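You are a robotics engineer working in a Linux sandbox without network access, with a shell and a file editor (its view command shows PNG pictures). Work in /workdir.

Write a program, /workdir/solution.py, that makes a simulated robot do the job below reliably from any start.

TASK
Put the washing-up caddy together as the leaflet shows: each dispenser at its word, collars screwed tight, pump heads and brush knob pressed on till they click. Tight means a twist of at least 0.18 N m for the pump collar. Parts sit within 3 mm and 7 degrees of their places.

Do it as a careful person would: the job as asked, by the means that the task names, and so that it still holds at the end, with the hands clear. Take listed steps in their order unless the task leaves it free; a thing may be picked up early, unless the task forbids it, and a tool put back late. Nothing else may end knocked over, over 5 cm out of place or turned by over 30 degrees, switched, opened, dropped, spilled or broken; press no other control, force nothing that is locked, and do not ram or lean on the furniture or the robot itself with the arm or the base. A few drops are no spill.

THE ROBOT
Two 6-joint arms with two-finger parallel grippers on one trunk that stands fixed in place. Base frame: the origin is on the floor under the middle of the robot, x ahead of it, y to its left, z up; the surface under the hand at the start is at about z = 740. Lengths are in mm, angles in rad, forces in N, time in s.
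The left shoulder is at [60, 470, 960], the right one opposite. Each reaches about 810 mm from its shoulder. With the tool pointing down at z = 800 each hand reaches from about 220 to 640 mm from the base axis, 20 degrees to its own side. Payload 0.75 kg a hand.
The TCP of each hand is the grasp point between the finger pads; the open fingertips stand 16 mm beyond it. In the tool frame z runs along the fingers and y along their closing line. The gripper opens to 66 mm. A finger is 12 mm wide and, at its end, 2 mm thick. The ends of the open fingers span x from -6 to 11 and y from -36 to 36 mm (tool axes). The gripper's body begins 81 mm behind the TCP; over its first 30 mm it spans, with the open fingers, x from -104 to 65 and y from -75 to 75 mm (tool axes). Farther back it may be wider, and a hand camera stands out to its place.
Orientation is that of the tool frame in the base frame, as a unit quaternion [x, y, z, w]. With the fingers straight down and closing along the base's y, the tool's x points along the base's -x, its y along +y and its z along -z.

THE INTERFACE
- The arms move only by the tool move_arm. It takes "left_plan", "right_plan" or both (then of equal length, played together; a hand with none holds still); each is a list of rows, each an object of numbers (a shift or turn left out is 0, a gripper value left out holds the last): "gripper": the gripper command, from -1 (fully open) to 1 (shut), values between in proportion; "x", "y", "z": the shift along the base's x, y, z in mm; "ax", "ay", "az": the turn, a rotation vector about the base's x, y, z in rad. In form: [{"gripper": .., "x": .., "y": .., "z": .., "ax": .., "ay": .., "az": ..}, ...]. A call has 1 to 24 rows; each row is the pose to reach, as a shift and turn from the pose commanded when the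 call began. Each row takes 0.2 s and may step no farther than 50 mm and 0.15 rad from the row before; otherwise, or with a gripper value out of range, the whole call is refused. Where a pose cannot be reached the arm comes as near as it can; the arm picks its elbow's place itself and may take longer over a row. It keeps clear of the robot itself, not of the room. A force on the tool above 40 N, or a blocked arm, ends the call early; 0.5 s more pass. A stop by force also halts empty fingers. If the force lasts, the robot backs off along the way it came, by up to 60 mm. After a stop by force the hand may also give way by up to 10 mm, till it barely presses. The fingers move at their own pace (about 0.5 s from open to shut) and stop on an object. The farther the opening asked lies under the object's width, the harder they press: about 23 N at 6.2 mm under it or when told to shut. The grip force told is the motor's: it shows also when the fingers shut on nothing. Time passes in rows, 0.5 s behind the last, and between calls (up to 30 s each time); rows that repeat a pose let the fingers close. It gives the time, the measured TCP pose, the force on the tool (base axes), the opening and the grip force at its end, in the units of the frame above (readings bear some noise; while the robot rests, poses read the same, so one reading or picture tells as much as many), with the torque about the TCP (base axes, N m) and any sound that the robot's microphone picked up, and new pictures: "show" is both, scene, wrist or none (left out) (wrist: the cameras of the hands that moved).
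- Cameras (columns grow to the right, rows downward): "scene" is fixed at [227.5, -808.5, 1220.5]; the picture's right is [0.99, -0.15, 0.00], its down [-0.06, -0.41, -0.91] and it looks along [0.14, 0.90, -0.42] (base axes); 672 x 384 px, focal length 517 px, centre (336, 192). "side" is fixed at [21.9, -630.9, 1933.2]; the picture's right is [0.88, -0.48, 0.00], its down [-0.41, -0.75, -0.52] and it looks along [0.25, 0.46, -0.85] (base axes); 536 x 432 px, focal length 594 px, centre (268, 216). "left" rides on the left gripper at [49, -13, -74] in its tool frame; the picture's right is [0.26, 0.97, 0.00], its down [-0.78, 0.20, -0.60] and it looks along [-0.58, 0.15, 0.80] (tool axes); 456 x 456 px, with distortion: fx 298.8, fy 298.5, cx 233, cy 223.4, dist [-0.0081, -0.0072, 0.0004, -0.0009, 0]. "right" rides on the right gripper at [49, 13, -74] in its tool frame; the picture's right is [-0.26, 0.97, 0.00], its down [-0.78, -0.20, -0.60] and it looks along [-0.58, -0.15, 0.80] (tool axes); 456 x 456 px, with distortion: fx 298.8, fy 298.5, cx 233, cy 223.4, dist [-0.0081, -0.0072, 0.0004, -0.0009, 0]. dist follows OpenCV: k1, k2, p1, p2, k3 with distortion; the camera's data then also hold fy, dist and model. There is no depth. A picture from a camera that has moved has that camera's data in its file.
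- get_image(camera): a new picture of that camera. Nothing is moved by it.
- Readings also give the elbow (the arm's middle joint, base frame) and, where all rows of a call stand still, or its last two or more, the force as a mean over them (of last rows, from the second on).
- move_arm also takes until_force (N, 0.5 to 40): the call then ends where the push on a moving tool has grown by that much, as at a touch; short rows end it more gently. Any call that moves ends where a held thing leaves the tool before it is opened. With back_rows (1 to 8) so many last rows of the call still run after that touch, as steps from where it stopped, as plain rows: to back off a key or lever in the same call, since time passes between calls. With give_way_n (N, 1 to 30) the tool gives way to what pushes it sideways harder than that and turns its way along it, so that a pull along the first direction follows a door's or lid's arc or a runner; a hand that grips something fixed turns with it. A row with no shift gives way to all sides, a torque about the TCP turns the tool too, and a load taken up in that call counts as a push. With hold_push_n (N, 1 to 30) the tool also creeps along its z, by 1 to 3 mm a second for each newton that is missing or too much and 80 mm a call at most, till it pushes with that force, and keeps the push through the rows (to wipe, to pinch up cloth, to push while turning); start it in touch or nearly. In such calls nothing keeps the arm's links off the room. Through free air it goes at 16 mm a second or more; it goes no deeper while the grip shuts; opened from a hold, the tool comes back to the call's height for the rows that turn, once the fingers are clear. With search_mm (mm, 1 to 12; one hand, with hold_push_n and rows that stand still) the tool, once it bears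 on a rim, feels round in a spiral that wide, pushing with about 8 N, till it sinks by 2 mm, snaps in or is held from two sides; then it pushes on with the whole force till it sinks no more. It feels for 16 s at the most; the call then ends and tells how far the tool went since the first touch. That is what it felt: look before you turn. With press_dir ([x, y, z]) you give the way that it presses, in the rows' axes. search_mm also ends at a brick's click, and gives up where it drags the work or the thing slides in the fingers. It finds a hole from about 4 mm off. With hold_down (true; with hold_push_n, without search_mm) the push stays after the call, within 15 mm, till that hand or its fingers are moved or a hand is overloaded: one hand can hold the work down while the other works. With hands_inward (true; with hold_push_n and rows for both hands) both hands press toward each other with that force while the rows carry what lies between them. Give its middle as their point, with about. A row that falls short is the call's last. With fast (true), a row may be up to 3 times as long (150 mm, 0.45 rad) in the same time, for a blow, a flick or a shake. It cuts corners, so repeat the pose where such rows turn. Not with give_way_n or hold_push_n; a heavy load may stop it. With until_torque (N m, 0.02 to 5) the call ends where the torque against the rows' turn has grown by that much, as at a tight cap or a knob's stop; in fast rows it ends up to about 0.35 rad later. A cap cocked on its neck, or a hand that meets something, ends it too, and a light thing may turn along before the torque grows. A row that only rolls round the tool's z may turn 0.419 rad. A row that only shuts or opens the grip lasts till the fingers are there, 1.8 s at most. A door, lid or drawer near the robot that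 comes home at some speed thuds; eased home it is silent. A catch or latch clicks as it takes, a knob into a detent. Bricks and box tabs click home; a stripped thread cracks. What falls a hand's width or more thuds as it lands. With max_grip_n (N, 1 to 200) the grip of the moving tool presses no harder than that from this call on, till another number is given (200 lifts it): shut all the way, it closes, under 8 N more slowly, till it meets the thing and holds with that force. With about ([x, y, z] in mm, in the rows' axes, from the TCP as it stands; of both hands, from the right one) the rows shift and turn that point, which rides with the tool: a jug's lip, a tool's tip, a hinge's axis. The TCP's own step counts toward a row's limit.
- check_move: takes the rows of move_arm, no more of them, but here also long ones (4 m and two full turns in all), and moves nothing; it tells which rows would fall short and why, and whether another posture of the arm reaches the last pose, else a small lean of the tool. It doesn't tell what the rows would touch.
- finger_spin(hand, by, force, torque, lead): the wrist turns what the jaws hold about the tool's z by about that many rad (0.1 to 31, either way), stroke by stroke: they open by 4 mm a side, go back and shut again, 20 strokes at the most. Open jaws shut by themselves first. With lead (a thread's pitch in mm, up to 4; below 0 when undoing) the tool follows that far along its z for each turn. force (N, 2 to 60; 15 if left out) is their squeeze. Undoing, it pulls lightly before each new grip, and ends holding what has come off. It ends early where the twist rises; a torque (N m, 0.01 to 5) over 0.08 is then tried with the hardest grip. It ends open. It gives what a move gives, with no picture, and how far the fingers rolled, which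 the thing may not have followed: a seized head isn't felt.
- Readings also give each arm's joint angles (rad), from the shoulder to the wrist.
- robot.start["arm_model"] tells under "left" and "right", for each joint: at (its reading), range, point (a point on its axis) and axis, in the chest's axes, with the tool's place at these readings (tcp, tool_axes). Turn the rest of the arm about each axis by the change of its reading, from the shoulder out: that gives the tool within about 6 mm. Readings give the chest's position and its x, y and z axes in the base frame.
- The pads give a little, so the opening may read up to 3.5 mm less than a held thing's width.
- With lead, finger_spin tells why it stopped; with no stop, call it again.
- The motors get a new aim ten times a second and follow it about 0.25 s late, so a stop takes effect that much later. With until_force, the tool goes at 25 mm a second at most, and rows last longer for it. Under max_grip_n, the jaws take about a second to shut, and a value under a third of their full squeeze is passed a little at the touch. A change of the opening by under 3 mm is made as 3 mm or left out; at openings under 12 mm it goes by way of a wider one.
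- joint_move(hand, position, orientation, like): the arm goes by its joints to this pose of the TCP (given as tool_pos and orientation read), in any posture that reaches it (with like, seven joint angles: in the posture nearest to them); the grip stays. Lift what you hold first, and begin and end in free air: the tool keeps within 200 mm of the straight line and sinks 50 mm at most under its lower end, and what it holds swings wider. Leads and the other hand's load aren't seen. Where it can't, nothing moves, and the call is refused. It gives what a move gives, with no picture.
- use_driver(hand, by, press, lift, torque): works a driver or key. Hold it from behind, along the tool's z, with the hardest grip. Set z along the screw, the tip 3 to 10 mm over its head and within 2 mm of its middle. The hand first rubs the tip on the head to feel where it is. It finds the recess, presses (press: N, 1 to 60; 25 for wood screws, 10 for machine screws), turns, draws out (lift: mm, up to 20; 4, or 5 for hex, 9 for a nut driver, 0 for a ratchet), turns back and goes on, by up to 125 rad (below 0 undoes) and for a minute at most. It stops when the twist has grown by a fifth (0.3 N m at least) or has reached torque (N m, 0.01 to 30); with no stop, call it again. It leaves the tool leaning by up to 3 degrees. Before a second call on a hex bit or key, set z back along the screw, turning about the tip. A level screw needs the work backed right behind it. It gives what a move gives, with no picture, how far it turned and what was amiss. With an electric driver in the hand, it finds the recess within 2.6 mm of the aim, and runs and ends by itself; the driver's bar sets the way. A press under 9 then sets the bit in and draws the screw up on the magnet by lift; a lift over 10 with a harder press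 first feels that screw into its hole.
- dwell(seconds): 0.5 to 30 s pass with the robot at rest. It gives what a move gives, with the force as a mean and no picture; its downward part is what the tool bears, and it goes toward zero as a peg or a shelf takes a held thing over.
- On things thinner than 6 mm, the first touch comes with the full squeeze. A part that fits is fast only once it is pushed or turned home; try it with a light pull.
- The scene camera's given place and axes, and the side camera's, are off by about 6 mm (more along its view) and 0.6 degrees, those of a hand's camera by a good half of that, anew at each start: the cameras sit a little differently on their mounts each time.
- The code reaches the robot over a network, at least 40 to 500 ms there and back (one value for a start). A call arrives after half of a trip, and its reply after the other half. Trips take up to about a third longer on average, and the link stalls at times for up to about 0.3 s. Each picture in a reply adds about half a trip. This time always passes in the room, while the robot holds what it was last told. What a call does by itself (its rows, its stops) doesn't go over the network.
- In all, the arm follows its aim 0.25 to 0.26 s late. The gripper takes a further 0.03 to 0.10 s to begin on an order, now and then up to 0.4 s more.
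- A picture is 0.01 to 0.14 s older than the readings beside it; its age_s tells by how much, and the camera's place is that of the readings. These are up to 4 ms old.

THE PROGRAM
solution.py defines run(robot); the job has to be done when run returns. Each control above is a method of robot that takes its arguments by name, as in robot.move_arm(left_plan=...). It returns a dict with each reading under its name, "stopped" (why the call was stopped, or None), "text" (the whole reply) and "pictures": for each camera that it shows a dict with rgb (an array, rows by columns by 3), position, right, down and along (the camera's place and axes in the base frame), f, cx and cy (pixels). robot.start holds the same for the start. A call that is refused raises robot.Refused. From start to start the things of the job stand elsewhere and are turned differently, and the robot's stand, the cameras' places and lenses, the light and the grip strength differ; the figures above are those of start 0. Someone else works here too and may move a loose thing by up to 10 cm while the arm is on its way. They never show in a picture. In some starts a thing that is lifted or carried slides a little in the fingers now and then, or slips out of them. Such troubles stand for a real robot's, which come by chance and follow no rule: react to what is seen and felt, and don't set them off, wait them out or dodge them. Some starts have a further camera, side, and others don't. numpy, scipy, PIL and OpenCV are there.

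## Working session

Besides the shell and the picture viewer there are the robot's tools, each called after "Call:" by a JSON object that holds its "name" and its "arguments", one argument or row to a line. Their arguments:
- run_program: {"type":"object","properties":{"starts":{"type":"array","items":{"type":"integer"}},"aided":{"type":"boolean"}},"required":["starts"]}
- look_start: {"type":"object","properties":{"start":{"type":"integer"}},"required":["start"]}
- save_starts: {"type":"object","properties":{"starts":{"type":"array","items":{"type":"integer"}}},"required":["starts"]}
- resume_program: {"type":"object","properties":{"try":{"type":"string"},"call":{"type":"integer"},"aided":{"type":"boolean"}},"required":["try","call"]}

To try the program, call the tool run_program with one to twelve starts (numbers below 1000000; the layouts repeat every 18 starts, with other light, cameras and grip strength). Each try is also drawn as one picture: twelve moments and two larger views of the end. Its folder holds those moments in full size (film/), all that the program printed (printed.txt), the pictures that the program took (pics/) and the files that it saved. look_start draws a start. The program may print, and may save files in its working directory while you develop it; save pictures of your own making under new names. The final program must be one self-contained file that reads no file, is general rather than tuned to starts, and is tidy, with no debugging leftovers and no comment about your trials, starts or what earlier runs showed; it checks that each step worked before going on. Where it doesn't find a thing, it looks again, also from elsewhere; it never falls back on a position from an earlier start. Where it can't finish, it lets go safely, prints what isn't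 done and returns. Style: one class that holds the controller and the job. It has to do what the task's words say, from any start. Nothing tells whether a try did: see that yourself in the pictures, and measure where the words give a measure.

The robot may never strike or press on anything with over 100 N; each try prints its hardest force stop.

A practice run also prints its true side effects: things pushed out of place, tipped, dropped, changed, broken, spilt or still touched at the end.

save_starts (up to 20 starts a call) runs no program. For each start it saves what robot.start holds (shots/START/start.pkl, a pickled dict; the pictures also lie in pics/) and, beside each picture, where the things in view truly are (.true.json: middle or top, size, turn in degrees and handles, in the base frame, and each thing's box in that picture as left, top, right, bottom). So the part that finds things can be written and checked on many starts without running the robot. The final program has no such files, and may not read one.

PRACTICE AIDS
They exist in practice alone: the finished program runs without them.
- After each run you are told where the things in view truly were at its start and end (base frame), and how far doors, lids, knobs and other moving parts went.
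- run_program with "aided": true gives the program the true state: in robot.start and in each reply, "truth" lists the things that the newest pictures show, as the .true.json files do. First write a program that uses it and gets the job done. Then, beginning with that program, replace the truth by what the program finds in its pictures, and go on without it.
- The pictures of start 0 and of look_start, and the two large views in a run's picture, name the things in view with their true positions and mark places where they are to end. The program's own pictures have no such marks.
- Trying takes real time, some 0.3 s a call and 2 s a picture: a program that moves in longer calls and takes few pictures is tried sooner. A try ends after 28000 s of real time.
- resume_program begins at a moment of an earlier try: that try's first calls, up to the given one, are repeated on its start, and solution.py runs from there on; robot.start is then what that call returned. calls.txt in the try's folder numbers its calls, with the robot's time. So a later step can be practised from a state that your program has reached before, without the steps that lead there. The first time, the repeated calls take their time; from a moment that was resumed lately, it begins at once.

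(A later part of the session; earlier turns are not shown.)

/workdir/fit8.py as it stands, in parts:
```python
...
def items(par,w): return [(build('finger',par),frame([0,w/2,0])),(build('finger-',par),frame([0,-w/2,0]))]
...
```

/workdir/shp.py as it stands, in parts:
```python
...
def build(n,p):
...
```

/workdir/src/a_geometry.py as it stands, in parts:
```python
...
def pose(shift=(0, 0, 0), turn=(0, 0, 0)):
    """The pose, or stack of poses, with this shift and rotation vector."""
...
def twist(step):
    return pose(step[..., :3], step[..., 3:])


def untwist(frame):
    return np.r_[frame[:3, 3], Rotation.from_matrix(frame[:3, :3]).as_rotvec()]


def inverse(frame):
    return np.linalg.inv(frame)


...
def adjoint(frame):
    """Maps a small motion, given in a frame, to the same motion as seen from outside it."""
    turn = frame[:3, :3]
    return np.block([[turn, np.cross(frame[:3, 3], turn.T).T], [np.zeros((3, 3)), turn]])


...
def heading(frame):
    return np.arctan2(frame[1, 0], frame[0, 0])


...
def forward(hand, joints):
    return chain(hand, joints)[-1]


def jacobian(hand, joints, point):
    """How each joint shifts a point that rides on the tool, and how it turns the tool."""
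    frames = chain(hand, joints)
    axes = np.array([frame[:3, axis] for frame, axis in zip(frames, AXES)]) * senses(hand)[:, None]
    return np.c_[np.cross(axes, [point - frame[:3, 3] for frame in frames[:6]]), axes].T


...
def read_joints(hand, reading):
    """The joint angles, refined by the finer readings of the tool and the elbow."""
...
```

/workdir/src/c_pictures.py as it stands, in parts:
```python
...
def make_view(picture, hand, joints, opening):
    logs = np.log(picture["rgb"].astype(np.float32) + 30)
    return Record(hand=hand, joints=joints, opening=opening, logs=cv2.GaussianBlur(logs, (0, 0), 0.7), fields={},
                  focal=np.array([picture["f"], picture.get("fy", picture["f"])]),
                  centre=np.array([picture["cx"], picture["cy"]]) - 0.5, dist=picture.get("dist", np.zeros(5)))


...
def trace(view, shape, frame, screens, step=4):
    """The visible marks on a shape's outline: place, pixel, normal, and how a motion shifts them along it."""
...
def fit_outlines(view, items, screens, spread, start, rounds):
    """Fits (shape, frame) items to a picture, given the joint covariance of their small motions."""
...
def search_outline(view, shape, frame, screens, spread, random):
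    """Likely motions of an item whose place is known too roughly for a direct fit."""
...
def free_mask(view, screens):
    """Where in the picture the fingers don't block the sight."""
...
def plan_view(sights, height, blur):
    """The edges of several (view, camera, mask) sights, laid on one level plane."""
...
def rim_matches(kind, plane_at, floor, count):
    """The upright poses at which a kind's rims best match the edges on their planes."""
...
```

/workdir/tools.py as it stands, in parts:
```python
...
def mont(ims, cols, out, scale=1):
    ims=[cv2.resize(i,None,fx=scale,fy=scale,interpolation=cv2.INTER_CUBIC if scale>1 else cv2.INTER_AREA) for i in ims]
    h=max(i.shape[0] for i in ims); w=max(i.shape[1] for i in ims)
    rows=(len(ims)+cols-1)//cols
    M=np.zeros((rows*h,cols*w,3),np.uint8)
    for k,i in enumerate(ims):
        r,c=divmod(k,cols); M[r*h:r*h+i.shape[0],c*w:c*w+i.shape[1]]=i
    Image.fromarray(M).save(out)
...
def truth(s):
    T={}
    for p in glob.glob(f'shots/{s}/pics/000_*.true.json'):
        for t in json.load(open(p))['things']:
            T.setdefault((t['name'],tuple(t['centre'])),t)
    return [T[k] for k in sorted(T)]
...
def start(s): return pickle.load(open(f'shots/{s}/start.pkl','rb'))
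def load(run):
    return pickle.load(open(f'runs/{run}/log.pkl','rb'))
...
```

View /workdir/start0/pics/000_scene.png

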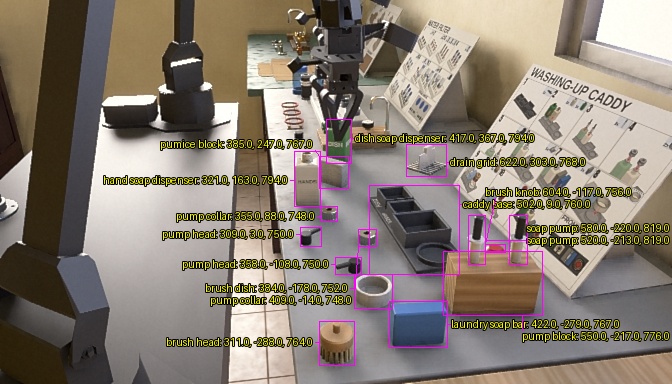

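```bash
cd /workdir; cat e5.py 2>/dev/null | head -80; ls runs v | head -100; python -c "
import tools
for t in tools.truth(0): print(t['name'],t['centre'],t['size'],t.get('yaw'))"
```

```text
def run(robot):
    x=X(robot)
    T=robot.start['truth']
    home={'left':[330,380,1030],'right':[330,-380,1030]}
    for h in home: x.go(h,home[h],DOWN)
    def pic(tag,c): x.rec(tag,{**x.last,**robot.get_image(camera=c)})
    x.go('left',[300,120,930],Rz(-1.0)@DOWN)
    az=np.arctan2(590,240)
    for d,z in((200,980),(110,930)):
      x.go('right',[300-d*np.cos(az),120-d*np.sin(az),z],Rz(az)@Ry(-1.0)@DOWN)
      for yaw in (az-np.pi/2,az-3*np.pi/4,az-np.pi,az-5*np.pi/4,az-3*np.pi/2+0.1):
        x.go('left',[300,120,930],Rz(yaw)@DOWN,hold=2,grip=-1 if d>150 else 0,tag='pose')
        pic('grip','right')
    x.go('right',[300-230*np.cos(az),120-230*np.sin(az),1000],Rz(az)@Ry(-1.0)@DOWN)
    x.go('right',home['right'],DOWN)
    rng=np.random.default_rng(0)
    u=np.array([.015,.04,-.03,.02,-.025,.025])
    for name,p,R in (('P',[480,120,930],Rz(-0.7)@DOWN),('Q',[460,-30,900],Rz(-0.9)@Ry(-0.6)@DOWN)):
      x.go('left',p,R,grip=1,tag='a'); q=x.cmd['left'].copy()
      for mode,prof in dict(A=[1,1,0,0],B=[1,1,.75,.5,.3,.15,.05,0,0],C=[1,-.8,.65,-.5,.4,-.3,.2,-.1,0,0],D=[1,1,-.7,-.7,.5,.5,-.3,-.3,.15,.15,0,0],E=[2,2,1,0,0]).items():
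        for k in range(12):
            t=q+rng.uniform(-.006,.006,6)
            x.path('left',[t-u*f for f in prof],name+mode)
    c=[t for t in T if t['name']=='caddy base'][0]; a=np.radians(c['yaw']); p=np.array(c['centre'][:2])+34*np.array([np.cos(a),np.sin(a)])
    R=Rz(np.arctan2(p[1]+470,p[0]-60))@Ry(-0.4)@DOWN
    x.go('left',home['left'],DOWN)
    x.go('right',[*p,930],R,grip=1)
    x.go('right',[*p,790],R,tag='above')
    x.go('right',[*p,764],R,tag='in')
    x.go('right',[p[0],p[1]+120,764],R,tag='slide',step=8)
    x.go('right',[p[0],p[1]+110,764],R,tag='slide',step=8)
    x.go('right',[p[0],p[1]+110,900],R,tag='slide')
    x.save()
runs:
002_start10
003_start0
004_start0
004_start3
004_start7
005_start12
005_start17
005_start7
005_start8
006_start3
006_start6
007_start3
007_start6
008_start3
009_start3

v:
a.png
b.png
c.png
cam_005_start12.pkl
cam_005_start17.pkl
cam_005_start7.pkl
cam_005_start8.pkl
finger.pkl
kin.pkl
mount.pkl
obj.pkl
par.pkl
brush dish [384.0, -178.0, 752.0] [56.0, 56.0, 24.0] -21.0
brush head [311.0, -288.0, 764.0] [44.0, 44.0, 48.0] -139.0
brush knob [604.0, -117.0, 756.0] [32.0, 32.0, 32.0] 68.0
caddy base [502.0, 9.0, 760.0] [280.0, 92.0, 40.0] -86.0
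dish soap dispenser [417.0, 367.0, 794.0] [50.0, 50.0, 108.0] -117.0
drain grid [622.0, 303.0, 768.0] [66.0, 74.0, 56.0] 131.0
hand soap dispenser [321.0, 163.0, 794.0] [50.0, 50.0, 108.0] -7.0
laundry soap bar [422.0, -279.0, 767.0] [25.0, 70.0, 54.0] 87.0
pumice block [385.0, 247.0, 767.0] [25.0, 70.0, 54.0] 45.0
pump block [550.0, -217.0, 776.0] [56.0, 120.0, 72.0] -97.0
pump collar [355.0, 88.0, 748.0] [32.0, 32.0, 17.0] -33.0
pump collar [409.0, -14.0, 748.0] [32.0, 32.0, 17.0] -70.0
pump head [309.0, 3.0, 750.0] [21.0, 45.0, 20.0] 125.0
pump head [358.0, -108.0, 750.0] [21.0, 45.0, 20.0] -72.0
soap pump [520.0, -213.0, 819.0] [23.0, 23.0, 135.0] -97.0
soap pump [580.0, -220.0, 819.0] [23.0, 23.0, 135.0] -97.0
```

```bash
cd /workdir; grep -l survey e*.py; cat $(grep -l survey e*.py | tail -1); python - <<'E'
import tools,numpy as np
L=tools.load('005_start7')
from collections import Counter
print(Counter(r['tag'] for r in L))
r=[r for r in L if r['tag'].startswith('survey')][1]
print(r.keys()); print({k:v for k,v in list(r['pictures'].values())[0].items() if k!='rgb'})
print(tools.start(0)['pictures'].keys(), tools.start(0).keys())
E
```

```text
e3.py
def run(robot):
    x=X(robot)
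    T=robot.start['truth']
    T=T['things'] if isinstance(T,dict) else T
    home={'left':[330,380,1030],'right':[330,-380,1030]}
    for h in home: x.go(h,home[h],DOWN)
    for h in home:
        for g in (-1,-0.5,0,0.5,1,-1):
            x.goq(h,x.cmd[h],grip=g,hold=4,show='wrist',tag=f'fing{g}')
    seen=set()
    for h in home:
        sg=1 if h=='left' else -1
        for (px,py,pz,yaw,tilt) in [(300,350,1000,0,0),(420,300,1000,0,0),(300,150,1000,0,0),(400,120,1000,0,0),(300,20,950,0,0),(400,100,950,-0.8,0),(400,200,950,0.8,0),(400,200,950,-1.8,0),(400,200,950,1.8,0),(480,100,950,-0.7,0.3),(450,250,950,0,-0.3)]:
            x.go(h,[px,sg*py,pz],Rz(sg*yaw)@Ry(-tilt)@DOWN,show='wrist',tag='survey')
        for t in sorted(T,key=lambda t:-sg*t['centre'][1]):
            c=np.array(t['centre']); n=t['name']
            if (c[1]>0)!=(h=='left') and n!='caddy base': continue
            if n in('link tube','filter spout','plate hoop'): continue
            top=t['foot_top_z'][1]
            pts=[c]
            if n=='caddy base':
                a=np.radians(t['yaw']); pts=[c+k*np.array([np.cos(a),np.sin(a),0]) for k in(-90,0,90) if sg*(c[1]+k*np.sin(a))>-40]
            if n=='soap pump': pts=[c+[0,0,30]]
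            for c in pts:
              az0=np.arctan2(c[1]-SH[h][1],c[0]-SH[h][0])
              for daz,tilt,ang in((0,0,0.25),(0.5,0.35,0.55),(-0.9,0.1,0.55)):
                R=Rz(az0+daz)@Ry(-tilt)@DOWN
                d=R@np.array([-np.sin(ang),-CAMT[h][1]/150,np.cos(ang)])
                for dist in range(120,400,10):
                    p=c-d*dist-R@CAMT[h]
                    ok=p[2]>top+35
                    for u in T:
                        if np.hypot(*(np.array(u['centre'][:2])-p[:2]))<np.hypot(*u['size'][:2])/2+(60 if u['foot_top_z'][1]<p[2]+40 else 110) and p[2]<u['foot_top_z'][1]+35: ok=False
                    if ok: break
                q=ik(h,p,R)
                if q is None or q[2]<0.36 or q[2]>2.6: continue
                pc,Rc=fk(h,x.cmd[h])
                x.go(h,[pc[0],pc[1],max(pc[2],930)],Rc)
                x.go(h,[p[0],p[1],max(p[2],930)],R)
                x.go(h,p,R,show='wrist',tag=n)
        pc,Rc=fk(h,x.cmd[h])
        x.go(h,[pc[0],pc[1],max(pc[2],950)],Rc)
        x.go(h,home[h],DOWN)
    x.save()
    print(x.log[-1]['wall']-x.log[0]['wall'],len(x.log))
Counter({'': 106, 'survey': 22, 'caddy base': 10, 'pump collar': 6, 'pump head': 6, 'soap pump': 5, 'fing-1': 4, 'dish soap dispenser': 3, 'hand soap dispenser': 3, 'drain grid': 3, 'laundry soap bar': 3, 'brush head': 3, 'pump block': 3, 'brush dish': 3, 'fing-0.5': 2, 'fing0': 2, 'fing0.5': 2, 'fing1': 2, 'pumice block': 2, 'start': 1, 'brush knob': 1})
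dict_keys(['stopped', 'text', 'clock', 'left_tool_pos', 'left_orientation', 'left_force', 'left_wrist_torque', 'left_grip_width', 'left_grip_force', 'left_joint angles', 'left_elbow', 'right_tool_pos', 'right_orientation', 'right_force', 'right_wrist_torque', 'right_grip_width', 'right_grip_force', 'right_joint angles', 'right_elbow', "left joints allow a turn about the tool's z of", 'chest position', 'chest axes', 'truth', 'pictures', 'tag', 'cmd', 'wall'])
{'position': array([ 368.8,  287.7, 1074.5]), 'right': array([-0.2566,  0.9665, -0.0069]), 'down': array([0.7773, 0.2106, 0.5928]), 'along': array([ 0.5744,  0.1467, -0.8053]), 'f': 298.8, 'cx': 233.0, 'cy': 223.4, 'fy': 298.5, 'dist': array([-0.0081, -0.0072,  0.0004, -0.0009,  0.    ]), 'model': 'radial', 'age_s': 0.051}
dict_keys(['scene', 'right', 'left', 'side']) dict_keys(['stopped', 'text', 'clock', 'left_tool_pos', 'left_orientation', 'left_force', 'left_wrist_torque', 'left_grip_width', 'left_grip_force', 'left_joint angles', 'left_elbow', 'right_tool_pos', 'right_orientation', 'right_force', 'right_wrist_torque', 'right_grip_width', 'right_grip_force', 'right_joint angles', 'right_elbow', 'chest position', 'chest axes', 'pictures', 'arm_model'])
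```

```bash
cd /workdir; python - <<'E'
import tools,numpy as np,cv2
ims=[]
for s in range(18):
    p=tools.start(s)['pictures']['scene']; im=p['rgb'].copy()
    def pr(X):
        d=np.array(X,float)-p['position']; z=d@p['along']; return (int(p['cx']+p['f']*(d@p['right'])/z),int(p['cy']+p['f']*(d@p['down'])/z))
    Q=[(650,-220,740),(650,200,740),(787,200,1016),(787,-220,1016)]
    cv2.polylines(im,[np.array([pr(q) for q in Q])],True,(255,0,0),1)
    cv2.putText(im,str(s),(250,30),0,1,(255,0,0),2)
    ims.append(im[:,230:])
tools.mont(ims,5,'v/a.png',0.8)
E
```

```text
(no output)
```

View /workdir/v/a.png

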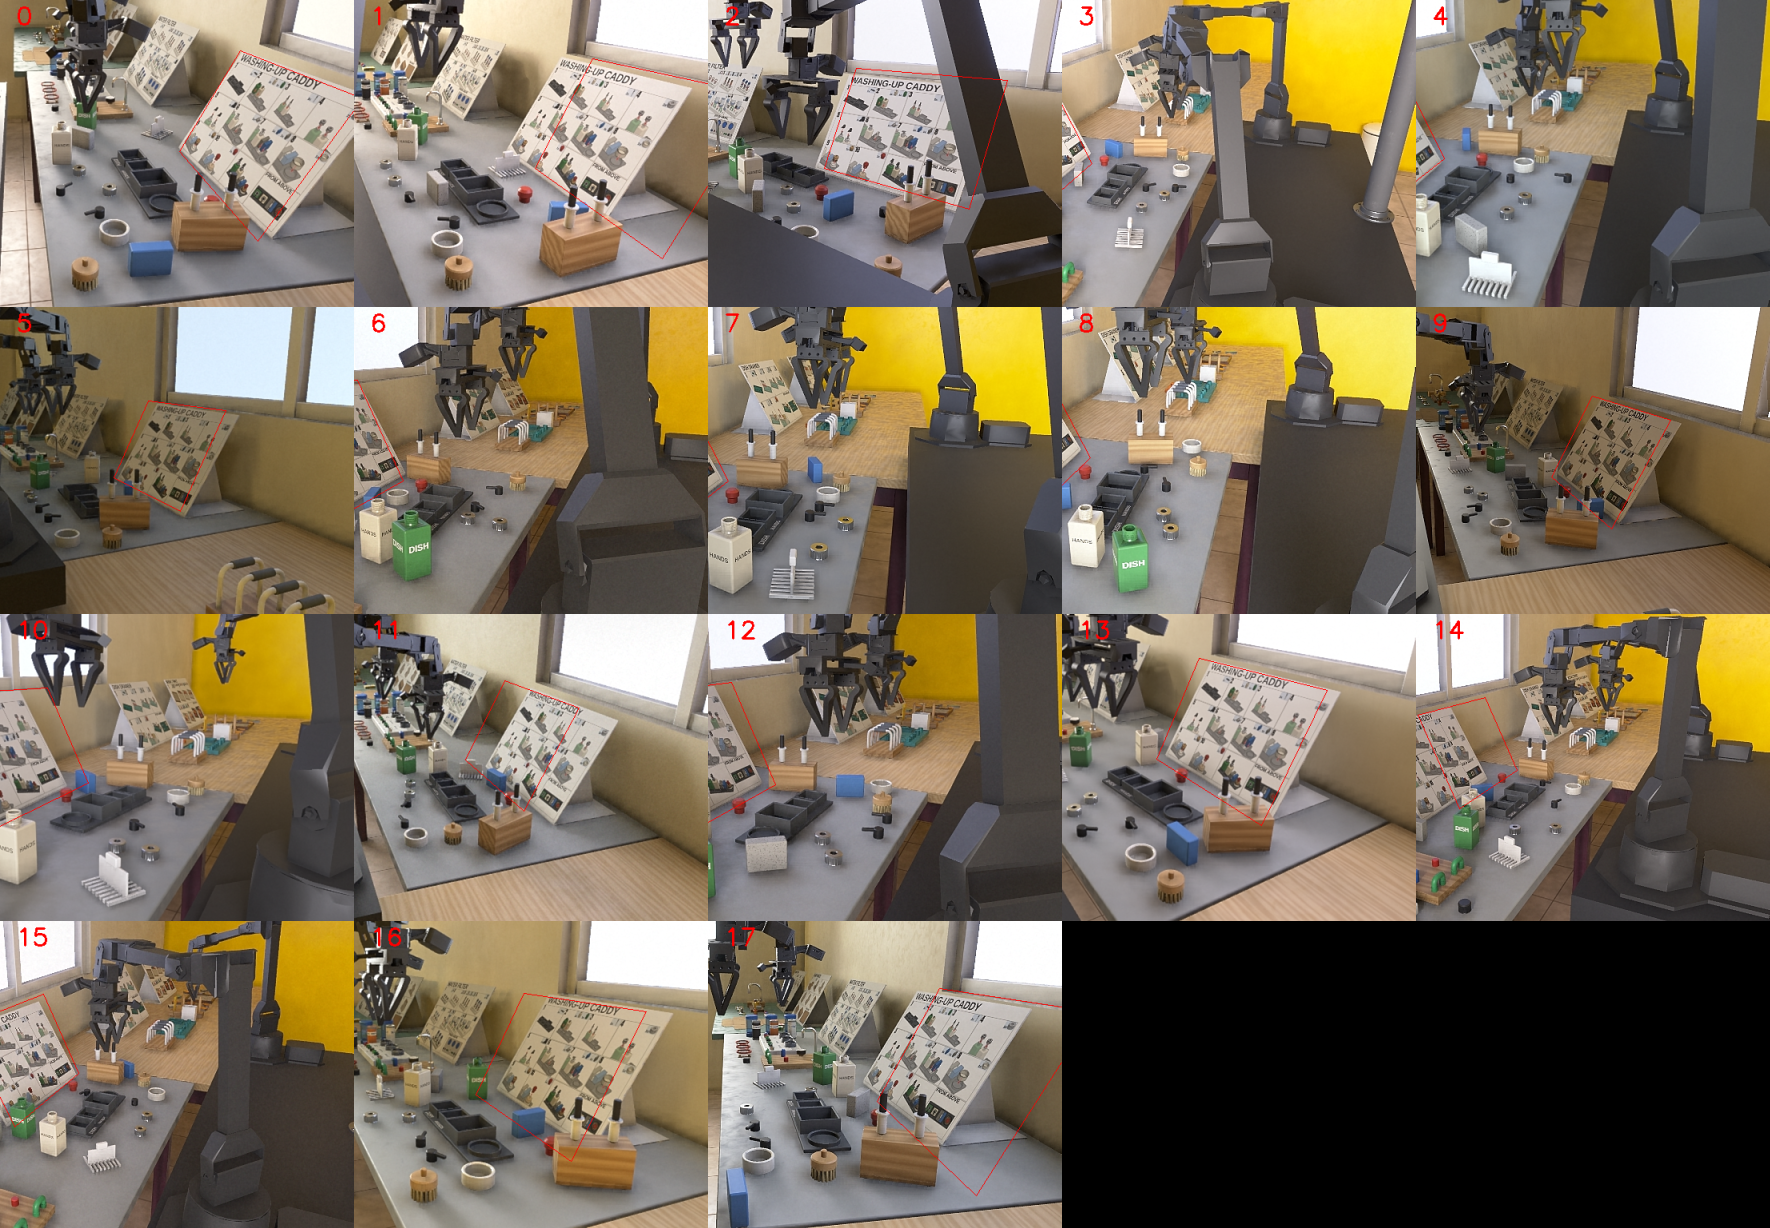

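```bash
cd /workdir; cat > src/d_sense.py <<'E'
# ---------------------------------------------------------------- the controller and the job

STATES = 6 * 24
FLAT = np.array([1, 1, 0, 0, 0, 1])
RESTING = np.array([0, 0, 0.15, 0.002, 0.002, 0])
FIT_NOISE = np.array([0.15, 0.15, 0.2, 0.004, 0.004, 0.004])
STEADY, ROUGH = [(1.5, 1.0, 0.7), (0.7, 0.6)], [(4, 3, 2), (2, 1.4, 1), (1, 0.7, 0.6)]


class Unfinished(Exception):
    """A step that could not be done."""


class Node:
    """Something whose pose the filter holds, relative to a parent or to the room."""

    def __init__(self, slot, frame, parent=None, **more):
        self.slot, self.frame, self.parent = slot, frame, parent
        self.hand = None
        vars(self).update(more)


class CaddyJob:
    def __init__(self, robot):
        self.robot, self.reading = robot, robot.start
        self.random = np.random.default_rng(0)
        self.spread, self.nodes, self.parts = np.zeros((STATES, STATES)), [], {}
        self.arms, self.cameras = {}, {}
        for hand in HANDS:
            stand = self.add_node(np.eye(4))
            self.loosen(stand, [9, 4, 3, 0.008, 0.008, 0.003], inverse(pose(SHOULDER[hand])))
            joints = read_joints(hand, robot.start)
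            arm = self.add_node(None, stand, hand=hand, offsets=np.zeros(6), joints=joints,
                                aim=joints + sag(hand, joints), opening=66.0, holds=None)
            self.loosen(arm, [0.013, 0.013, 0.013, 0.045, 0.045, 0.045])
            picture = robot.start["pictures"][hand]
            camera = np.eye(4)
            camera[:3] = np.c_[picture["right"], picture["down"], picture["along"], picture["position"]]
            mount = twist(untwist(inverse(forward(hand, joints)) @ camera))
            self.arms[hand], self.cameras[hand] = arm, self.add_node(mount, arm)
            self.loosen(self.cameras[hand], [3, 3, 5, 0.006, 0.006, 0.006])

    # ------------------------------------------------------------ the filter

    def add_node(self, frame, parent=None, **more):
        first = 6 * len(self.nodes)
        self.nodes.append(Node(slice(first, first + 6), frame, parent, **more))
        return self.nodes[-1]

    def add_part(self, name, kind, frame, parent=None):
        self.parts[name] = self.add_node(frame, parent, name=name, kind=KINDS[kind])
        return self.parts[name]

    def loosen(self, node, doubts, frame=None):
        """Adds doubt to a node's pose, along its own axes or those from which it is seen in the frame."""
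        root = np.diag(np.array(doubts, float))
        if frame is not None:
            root = adjoint(inverse(frame)) @ root
        self.spread[node.slot, node.slot] += root @ root.T

    def settle(self, node, frame, parent, doubts):
        """Forgets what was known of a node and puts it at this pose relative to a parent."""
        node.frame, node.parent = frame, parent
        self.spread[node.slot], self.spread[:, node.slot] = 0, 0
        self.loosen(node, doubts)

    def locate(self, node, view=None):
        """A node's pose in the room, and how the filter's errors move it."""
        if node is None:
            return np.eye(4), np.zeros((6, STATES))
        outer, slopes = self.locate(node.parent, view)
        if node.hand:
            joints = (view.joints if view and view.hand == node.hand else node.joints) + node.offsets
            slopes[:, node.slot] = adjoint(outer) @ jacobian(node.hand, joints, np.zeros(3))
            return outer @ forward(node.hand, joints), slopes
        frame = outer @ node.frame
        if node.slot:
            slopes[:, node.slot] = adjoint(frame)
        return frame, slopes

    def place(self, node, view=None):
        if node is None:
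            return np.eye(4)
        if node.hand:
            joints = view.joints if view and view.hand == node.hand else node.joints
            return node.parent.frame @ forward(node.hand, joints + node.offsets)
        return self.place(node.parent, view) @ node.frame

    def correct(self, slopes, fit):
        """Takes a fit into the filter."""
        cross = self.spread @ slopes.T
        step = cross @ fit.news
        self.spread -= cross @ fit.gain @ cross.T
        self.spread = (self.spread + self.spread.T) / 2
        for node in self.nodes:
            if node.hand:
                node.offsets = node.offsets + step[node.slot]
            else:
                node.frame = node.frame @ twist(step[node.slot])

    # ------------------------------------------------------------ seeing

    def fingers(self, view):
        return [Node(None, pose([0, sign * view.opening / 2, 0]), self.arms[view.hand],
                     kind=Record(shape=FINGERS[sign])) for sign in (1, -1)]

    def sighted(self, view, nodes):
        """The shapes of the nodes with their poses as seen from the camera."""
        back = inverse(self.place(self.cameras[view.hand], view))
        return [(node.kind.shape, back @ self.place(node, view)) for node in nodes]

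    def screens(self, view, but=()):
        """What may hide something in a view."""
        return self.sighted(view, self.fingers(view) + [part for part in self.parts.values() if part not in but])

    def relate(self, view, nodes):
        """How the filter's errors move the nodes in a view, and the covariance of those motions."""
        camera, camera_slopes = self.locate(self.cameras[view.hand], view)
        slopes, shakes = [], []
        for node in nodes:
            frame, own = self.locate(node, view)
            slopes.append(adjoint(inverse(frame)) @ (own - camera_slopes))
            rides = node.parent is self.arms[view.hand]
            shakes.append(adjoint(inverse(frame) @ camera) * np.repeat([0.25, 0.0015], 3) * (not rides))
        slopes, shakes = np.vstack(slopes), np.vstack(shakes)
        noise = [FIT_NOISE * np.repeat([1, min(1, 30 / node.kind.shape.radius)], 3) for node in nodes]
        return slopes, slopes @ self.spread @ slopes.T + shakes @ shakes.T + np.diag(np.ravel(noise) ** 2)

    def best_fit(self, view, item, screens, spread):
        """The fit of one item, with a search first where its place is too vague."""
        marks = trace(view, *item, screens + [item])
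        vague = np.sqrt(np.mean((marks.slopes @ spread * marks.slopes).sum(1))) if len(marks.local) else 0
        starts = search_outline(view, *item, screens, spread, self.random) if vague > 2.5 else np.zeros((1, 6))
        fits = [fit_outlines(view, [item], screens, spread, [start], ROUGH[vague < 1.2:]) for start in starts]
        return max(fits, key=lambda fit: fit.quality[0] * min(1, len(fit.traces[0].local) / (len(marks.local) + 1)))

    def register(self, view, node, least):
        """Fits one node to a view, and takes the fit in if it is good. Gives its quality."""
        slopes, spread = self.relate(view, [node])
        screens = self.screens(view, [node]) if node.slot else []
        fit = self.best_fit(view, self.sighted(view, [node])[0], screens, spread)
        if len(fit.traces[0].local) < 12:
            return np.nan
        if fit.quality[0] > least:
            self.correct(slopes, fit)
        return fit.quality[0]
E
cat > build.sh <<'E'
#!/bin/sh
# usage: build.sh out [extra...]
cd /workdir; out=$1; shift
cat src/[a-z]_*.py "$@" > $out
E
chmod +x build.sh
cat > off.py <<'E'
import numpy as np, cv2, os, time, importlib, sys, tools
os.system('./build.sh job.py')
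from job import *
np.set_printoptions(suppress=True,linewidth=200,precision=2)
def setup(run,tags=('survey',),cls=None):
    L=tools.load(run)
    J=(cls or CaddyJob)(Record(start=L[0]))
    V=[]
    for r in L[1:]:
        for c,p in (r.get('pictures') or {}).items():
            if c in HANDS and (tags is None or r['tag'].startswith(tags)):
                v=make_view(p,c,read_joints(c,r),r[c+'_grip_width']); v.rgb=p['rgb']; v.tag=r['tag']; V.append(v)
    T={}
    for r in L:
        for t in r.get('truth') or []: T.setdefault((t['name'],tuple(t['centre'])),t)
    return J,V,list(T.values())
def overlay(J,v,k=2,extra=()):
    im=cv2.resize(v.rgb,None,fx=k,fy=k,interpolation=cv2.INTER_CUBIC)
    sc=J.screens(v)+list(extra)
    for it in sc:
        for p in trace(v,*it,sc,3).pixels: cv2.circle(im,tuple(np.round(((p+.5)*k-.5)*16).astype(int)),12,(255,0,255),-1,cv2.LINE_AA,4)
    return im
E
cat > t4.py <<'E'
from off import *
for run in ('005_start7','005_start12','005_start17','005_start8'):
    J,V,T=setup(run)
    c=[t for t in T if t['name']=='caddy base'][0]; print(run,c['centre'],c['yaw'])
    t0=time.time()
    for h in HANDS:
        vs=[v for v in V if v.hand==h]
        print(h,np.array([J.register(v,f,.4) for v in vs[:4] for f in J.fingers(v)]), untwist(J.cameras[h].frame)[:3])
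    print(time.time()-t0)
    base=J.add_part('base','base',np.eye(4))
    for v in V:
        t0=time.time()
        cam=J.place(J.cameras[v.hand],v); S=[(v,cam,free_mask(v,J.sighted(v,J.fingers(v))))]
        F=rim_matches(KINDS['base'],lambda z:plan_view(S,z,2.5),TABLE,4)
        out=[]
        for f in F:
            J.settle(base,f,None,RESTING+FLAT*np.array([20,20,0,0,0,.1]))
            sl,sp=J.relate(v,[base]); fit=J.best_fit(v,J.sighted(v,[base])[0],J.screens(v,[base]),sp)
            out.append(f'({f[0,3]:.0f},{f[1,3]:.0f},{np.degrees(heading(f)):.0f}) {fit.quality[0]:.2f}/{len(fit.traces[0].local)}')
        print(v.hand[0],*out,round(time.time()-t0,1))
E
python t4.py
```

```text
005_start7 [466.0, 0.0, 760.0] -91.0Traceback (most recent call last):
  File "/workdir/t4.py", line 8, in <module>
    print(h,np.array([J.register(v,f,.4) for v in vs[:4] for f in J.fingers(v)]), untwist(J.cameras[h].frame)[:3])
                      ~~~~~~~~~~^^^^^^^^
  File "/workdir/job.py", line 694, in register
    fit = self.best_fit(view, self.sighted(view, [node])[0], screens, spread)
  File "/workdir/job.py", line 687, in best_fit
    fits = [fit_outlines(view, [item], screens, spread, [start], ROUGH[vague < 1.2:]) for start in starts]
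                                                                 ~~~~~^^^^^^^^^^^^^^
TypeError: slice indices must be integers or None or have an __index__ method
```

```bash
cd /workdir; sed -i 's/ROUGH\[vague < 1.2:\]/ROUGH if vague > 1.2 else STEADY/' src/d_sense.py; python t4.py
```

```text
005_start7 [466.0, 0.0, 760.0] -91.0
left [0.72 0.79 0.78 0.78 0.8  0.7  0.8  0.74] [ 49.52 -14.66 -75.99]
right [0.9  0.88 0.87 0.86 0.82 0.86 0.85 0.84] [ 45.74  13.71 -72.61]
0.4550492763519287
l (530,420,-85) 0.23/257 (658,280,163) 0.21/228 (532,412,-83) 0.23/300 (588,218,53) 0.31/90 1.7
l (518,284,14) 0.12/499 (562,220,57) 0.24/215 (514,332,-12) 0.10/453 (512,306,5) 0.12/466 1.8
l (458,156,85) 0.28/298 (460,212,87) 0.25/297 (460,-4,-87) 0.63/112 (396,188,46) 0.15/426 1.8
l (464,-10,-87) 0.42/300 (460,56,-87) 0.55/303 (454,138,94) 0.26/432 (448,120,101) 0.30/450 2.0
l (450,-2,-87) 0.66/275 (444,140,92) 0.40/249 (444,82,94) 0.36/311 (452,-66,-87) 0.52/276 1.8
l (464,-8,-87) 0.62/403 (454,142,94) 0.34/454 (462,60,-87) 0.61/404 (474,-78,96) 0.45/251 1.8
l (656,464,-115) 0.17/208 (614,468,-94) 0.22/202 (640,470,-106) 0.22/206 (648,468,-110) 0.24/195 1.8
l (474,-10,-85) 0.64/301 (474,-190,-170) 0.27/173 (338,-110,-74) 0.18/212 (372,-310,92) 0.34/162 1.8
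l (226,418,-90) 0.28/227 (290,376,-87) 0.30/253 (288,430,-87) 0.26/222 (420,474,94) 0.35/295 1.8
l (468,-16,-87) 0.54/364 (596,52,-83) 0.30/347 (596,16,-85) 0.36/315 (702,-74,99) 0.31/192 1.9
l (512,288,28) 0.13/648 (504,358,-14) 0.15/353 (524,268,39) 0.14/581 (550,242,57) 0.12/350 1.9
r (556,-292,-179) 0.17/349 (594,-292,2) 0.14/303 (576,-380,-177) 0.26/269 (644,-378,5) 0.29/227 1.8
r (590,-294,0) 0.23/382 (546,-298,179) 0.15/437 (562,-294,-179) 0.13/396 (604,-296,179) 0.26/325 1.9
r (578,-112,167) 0.29/278 (610,-280,179) 0.35/173 (506,-190,105) 0.28/332 (548,-274,176) 0.35/193 1.9
r (476,12,-90) 0.66/285 (582,-114,170) 0.31/404 (580,-122,165) 0.26/407 (458,10,-80) 0.54/286 2.2
r (478,20,-92) 0.54/279 (574,-108,167) 0.27/299 (474,-42,83) 0.33/359 (506,18,-106) 0.51/280 2.0
r (472,14,-90) 0.64/414 (490,12,-99) 0.64/415 (478,86,-85) 0.55/381 (582,54,-2) 0.33/294 1.9
r (422,-288,0) 0.24/503 (362,-288,-179) 0.33/376 (604,-288,-0) 0.40/227 (528,-290,-179) 0.30/340 2.2
r (468,12,-90) 0.70/293 (468,82,-87) 0.66/295 (462,164,94) 0.38/215 (452,162,101) 0.38/197 1.8
r (294,-292,-179) 0.19/322 (422,-288,2) 0.37/267 (430,-292,-2) 0.40/205 (374,-290,2) 0.26/385 2.0
r (474,6,-87) 0.61/351 (580,46,-2) 0.34/336 (516,50,-0) 0.36/309 (566,46,-2) 0.31/350 1.8
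r (554,-292,179) 0.20/337 (658,-196,-87) 0.24/260 (588,-292,179) 0.26/342 (522,-292,176) 0.12/556 1.8
005_start12 [489.0, -7.0, 760.0] 90.0
left [0.81 0.82 0.85 0.81 0.85 0.74 0.85 0.76] [ 50.2  -16.85 -73.12]
right [0.91 0.87 0.93 0.89 0.88 0.88 0.92 0.88] [ 47.29   8.55 -69.51]
0.4371163845062256
l (576,392,-83) 0.28/263 (518,208,48) 0.42/97 (550,414,76) 0.23/291 (528,198,55) 0.44/99 1.7
l (594,224,160) 0.25/262 (442,344,-30) 0.16/465 (580,348,-78) 0.23/344 (510,262,-117) 0.25/415 1.7
l (596,222,-39) 0.29/229 (448,178,-62) 0.22/364 (544,264,-37) 0.31/224 (598,80,176) 0.26/250 1.7
l (500,-22,92) 0.61/256 (486,-24,85) 0.57/257 (600,78,176) 0.27/281 (492,190,-87) 0.27/391 1.7
l (494,-22,94) 0.57/258 (486,42,-80) 0.34/326 (540,170,-126) 0.29/223 (540,-10,121) 0.26/285 1.7
l (498,-22,92) 0.53/364 (484,-22,85) 0.53/370 (500,-98,94) 0.52/365 (492,42,-83) 0.36/463 2.1
l (550,464,-96) 0.29/224 (518,464,-80) 0.31/260 (428,366,-2) 0.36/267 (496,464,-69) 0.29/257 1.7
l (500,-34,92) 0.62/237 (500,-102,94) 0.60/233 (512,-184,-85) 0.40/183 (512,-254,-85) 0.41/159 1.6
l (252,352,92) 0.40/276 (252,278,92) 0.36/303 (250,418,-92) 0.35/244 (250,436,92) 0.32/229 1.7
l (496,-24,89) 0.57/356 (642,46,92) 0.33/249 (504,-100,87) 0.50/365 (642,84,-85) 0.29/273 1.7
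l (600,254,-32) 0.27/431 (416,364,151) 0.17/387 (484,218,64) 0.14/580 (510,186,37) 0.15/459 1.8
r (476,-294,179) 0.12/362 (458,-296,-179) 0.18/443 (536,-294,-179) 0.12/367 (578,-294,-0) 0.11/284 1.7
r (470,-292,-179) 0.13/477 (534,-292,-179) 0.10/502 (564,-292,-179) 0.11/426 (494,-292,0) 0.14/479 1.7
r (482,-2,92) 0.67/130 (490,-2,87) 0.69/131 (486,-152,-90) 0.33/329 (614,-286,0) 0.29/178 1.8
r (486,0,89) 0.45/278 (486,-150,-90) 0.33/391 (484,-70,92) 0.50/258 (574,-116,-5) 0.26/399 1.7
r (484,-2,89) 0.70/324 (484,-150,-90) 0.52/238 (484,62,-87) 0.46/248 (484,-64,89) 0.69/321 1.7
r (486,-2,89) 0.62/458 (488,66,-90) 0.34/323 (544,200,-122) 0.25/250 (484,-72,89) 0.56/459 1.7
r (470,-288,179) 0.31/364 (400,-290,-179) 0.25/417 (536,-288,179) 0.25/329 (382,-290,-179) 0.30/408 1.7
r (488,0,89) 0.53/250 (428,426,89) 0.31/118 (426,358,94) 0.25/136 (554,364,83) 0.17/77 1.7
r (410,-290,0) 0.39/315 (260,-292,-179) 0.30/294 (340,-290,-179) 0.22/327 (306,-196,-90) 0.28/348 1.7
r (490,-2,89) 0.57/410 (488,66,-90) 0.44/290 (480,-72,89) 0.47/409 (498,-72,89) 0.51/405 1.8
r (476,-292,179) 0.21/689 (536,-292,176) 0.12/656 (490,-288,-0) 0.10/592 (588,-292,176) 0.17/360 2.0
005_start17 [461.0, 96.0, 760.0] -91.0
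left [0.78 0.74 0.78 0.79 0.79 0.69 0.75 0.76] [ 50.19 -12.84 -78.16]
right [0.91 0.89 0.92 0.89 0.88 0.9  0.91 0.9 ] [ 43.72  14.19 -67.34]
0.41539883613586426
l (596,318,76) 0.22/190 (618,372,-69) 0.22/216 (566,326,60) 0.21/232 (728,420,-179) 0.17/184 1.7
l (456,248,92) 0.22/497 (460,98,-90) 0.53/240 (496,394,18) 0.20/385 (576,324,78) 0.19/312 1.7
l (448,104,-90) 0.47/233 (448,252,89) 0.38/249 (540,148,179) 0.26/335 (490,148,-2) 0.23/367 1.8
l (458,104,-90) 0.36/456 (458,252,89) 0.25/414 (456,44,87) 0.27/392 (458,36,89) 0.31/395 1.7
l (450,106,-92) 0.44/301 (448,40,89) 0.31/324 (428,106,-83) 0.45/297 (698,102,92) 0.34/187 1.6
l (456,104,-90) 0.47/525 (440,104,-83) 0.47/525 (456,38,89) 0.32/458 (456,254,89) 0.41/292 1.7
l (458,104,-87) 0.39/312 (452,252,92) 0.18/480 (554,402,64) 0.22/287 (608,436,-69) 0.23/229 1.6
l (454,102,-90) 0.54/430 (452,250,92) 0.42/388 (460,-108,94) 0.21/261 (450,-36,92) 0.27/317 1.7
l (420,272,108) 0.18/458 (432,276,115) 0.13/335 (382,268,89) 0.10/477 (450,102,-92) 0.47/178 1.7
l (708,88,-80) 0.25/224 (456,100,-90) 0.65/174 (666,90,-87) 0.22/227 (570,-20,7) 0.18/376 1.6
l (456,98,-90) 0.50/298 (456,248,89) 0.27/577 (566,216,5) 0.21/487 (532,252,28) 0.18/576 1.7
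r (564,-314,-177) 0.23/297 (624,-308,-174) 0.22/265 (602,-310,-174) 0.21/275 (500,-318,-177) 0.15/212 1.6
r (600,-310,-177) 0.26/358 (550,-314,5) 0.20/523 (580,-312,-177) 0.22/395 (632,-308,5) 0.22/333 1.7
r (592,-218,-179) 0.18/247 (658,-214,5) 0.35/220 (390,-230,-179) 0.12/440 (512,-224,5) 0.27/292 1.6
r (594,-224,-179) 0.16/322 (456,62,-90) 0.60/219 (562,-226,-179) 0.31/254 (676,-220,5) 0.32/235 1.8
r (456,78,-85) 0.52/197 (564,-62,160) 0.21/293 (468,-132,92) 0.25/298 (528,-114,126) 0.23/300 1.8
r (444,66,-85) 0.60/256 (690,58,103) 0.36/223 (470,-144,99) 0.23/491 (562,22,-7) 0.28/267 1.8
r (442,-224,-179) 0.22/456 (430,-294,-174) 0.23/502 (294,-238,-177) 0.31/380 (422,-226,-179) 0.26/486 1.7
r (436,52,-87) 0.57/258 (438,-18,94) 0.30/321 (436,38,-87) 0.57/263 (562,270,-106) 0.30/190 1.7
r (386,-226,179) 0.23/474 (414,-228,-179) 0.10/519 (336,-236,-177) 0.29/428 (360,-234,-177) 0.25/482 1.7
r (686,64,99) 0.39/247 (674,118,-71) 0.35/210 (552,24,-2) 0.24/365 (558,16,-7) 0.25/357 1.6
r (628,-212,-177) 0.16/402 (562,-216,2) 0.10/491 (612,-212,2) 0.19/408 (528,-218,2) 0.10/609 1.7
005_start8 [484.0, 16.0, 760.0] -88.0
left [0.87 0.9  0.85 0.85 0.86 0.87 0.86 0.89] [ 41.89 -11.88 -67.99]
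right [0.9  0.86 0.88 0.86 0.89 0.86 0.88 0.8 ] [ 47.89  11.13 -73.16]
0.4089949131011963
l (566,414,-83) 0.19/259 (542,400,-67) 0.23/267 (600,412,73) 0.20/225 (570,390,89) 0.21/257 1.8
l (508,226,-103) 0.29/274 (526,220,-112) 0.18/386 (540,360,71) 0.17/395 (572,350,89) 0.20/334 1.9
l (476,-6,-92) 0.58/139 (464,148,101) 0.31/322 (480,144,89) 0.26/320 (522,102,-2) 0.20/320 2.1
l (482,0,-90) 0.46/254 (484,68,-92) 0.46/252 (490,150,85) 0.33/393 (486,142,85) 0.31/394 1.7
l (478,-4,-90) 0.54/317 (476,144,92) 0.42/262 (480,62,-90) 0.53/305 (510,-4,-90) 0.54/311 1.8
l (482,2,-90) 0.54/461 (482,72,-92) 0.54/462 (486,152,87) 0.39/423 (482,-66,89) 0.32/341 1.7
l (438,406,-92) 0.25/274 (468,418,23) 0.19/260 (574,420,85) 0.30/242 (558,438,73) 0.31/274 1.8
l (476,0,-90) 0.58/299 (476,-10,-90) 0.60/299 (330,-288,-83) 0.20/148 (476,18,-90) 0.59/298 1.8
l (256,372,89) 0.33/281 (320,436,-92) 0.27/262 (258,438,89) 0.31/230 (258,454,89) 0.32/229 1.8
l (484,6,-92) 0.49/364 (482,-62,87) 0.42/256 (612,-38,-41) 0.16/387 (640,-60,140) 0.17/307 1.7
l (468,160,99) 0.18/359 (516,320,-110) 0.12/430 (472,100,94) 0.25/261 (460,240,99) 0.15/541 1.9
r (542,-312,-0) 0.15/335 (596,-310,0) 0.20/280 (614,-312,0) 0.24/283 (578,-312,-179) 0.17/291 1.8
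r (556,-312,2) 0.25/461 (540,-310,2) 0.29/407 (622,-310,179) 0.27/332 (598,-308,179) 0.27/346 1.8
r (488,6,-90) 0.69/123 (498,-202,94) 0.37/326 (480,-204,85) 0.37/322 (590,-310,179) 0.42/145 1.8
r (490,2,-87) 0.65/285 (476,2,-80) 0.66/275 (510,2,-96) 0.66/282 (494,-64,92) 0.37/379 1.7
r (488,8,-87) 0.68/309 (490,-56,92) 0.39/339 (448,0,-67) 0.54/308 (594,-126,163) 0.27/269 1.8
r (488,4,-87) 0.65/414 (492,-60,94) 0.39/452 (504,4,-96) 0.65/414 (470,2,-80) 0.64/414 1.9
r (562,-310,0) 0.36/337 (540,-312,-179) 0.22/326 (620,-312,0) 0.38/251 (630,-312,0) 0.34/279 1.8
r (484,2,-87) 0.66/250 (478,144,92) 0.46/200 (480,-66,-90) 0.71/251 (490,222,-96) 0.40/177 1.8
r (454,-288,-140) 0.27/347 (478,-320,-167) 0.28/266 (268,-378,11) 0.27/275 (402,-308,-179) 0.25/392 1.8
r (486,8,-87) 0.62/358 (576,54,-179) 0.30/286 (528,48,0) 0.31/288 (488,-44,92) 0.40/405 1.9
r (554,-308,2) 0.16/527 (538,-308,2) 0.26/517 (600,-308,176) 0.13/484 (682,-210,89) 0.31/302 1.8
```

```bash
cd /workdir; python - <<'E'
import tools,numpy as np
for run in ('007_start3','008_start3','009_start3'):
    try: L=tools.load(run)
    except Exception as e: print(e); continue
    for i,r in enumerate(L):
        if r['tag']=='grip':
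            print(run,L[i-1]['clock'],r['clock'],L[i-1]['left_tool_pos'],r['left_tool_pos'],repr(r['text'][:300])); break
E
head -c 1200 runs/009_start3/calls.txt; ls runs/009_start3
```

```text
[Errno 2] No such file or directory: 'runs/007_start3/log.pkl'
008_start3 12.2 12.2 [299.9, 121.9, 931.1] [299.9, 121.9, 931.1] 'taken'
1 2.0 s move_arm
2 4.4 s move_arm
3 7.0 s move_arm
4 9.4 s move_arm
5 11.8 s move_arm
6 14.2 s move_arm
7 16.6 s move_arm
8 19.0 s move_arm
9 21.4 s move_arm
10 23.8 s move_arm
11 26.2 s move_arm
12 30.2 s move_arm
13 34.3 s move_arm
14 38.3 s move_arm
15 42.3 s move_arm
16 46.3 s move_arm
17 50.4 s move_arm
18 54.4 s move_arm
19 58.4 s move_arm
20 62.4 s move_arm
21 66.4 s move_arm
22 68.8 s move_arm
23 71.3 s move_arm
24 73.7 s move_arm
25 76.1 s move_arm
26 78.5 s move_arm
27 80.9 s move_arm
28 83.3 s move_arm
29 85.7 s move_arm
30 88.3 s move_arm
31 90.7 s move_arm
32 93.1 s move_arm
33 95.6 s move_arm
34 98.0 s move_arm
35 100.5 s move_arm
36 102.9 s move_arm
37 105.3 s move_arm
38 107.7 s move_arm
39 110.1 s move_arm
40 112.5 s move_arm
41 115.0 s move_arm
42 117.4 s move_arm
43 119.8 s move_arm
44 122.2 s move_arm
45 124.6 s move_arm
46 127.2 s move_arm
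47 129.8 s move_arm
48 132.4 s move_arm
49 135.1 s move_arm
50 137.7 s move_arm
51 140.3 s move_arm
52 142.9 s move_arm
53 145.5 s move_arm
54 148.2 s move_arm
55 150.8 s move_arm
56 153.4 s move_arm
57 156.0 s move_arm
58 156.8 s move_arm
59 157.7 s move_arm
60 158.4 s move_arm
61 159.3 s move_arm
62 160.1 s move_arm
63 160.calls.txt
film
film.png
log.pkl
log.txt
pics
printed.txt
solution.py
```

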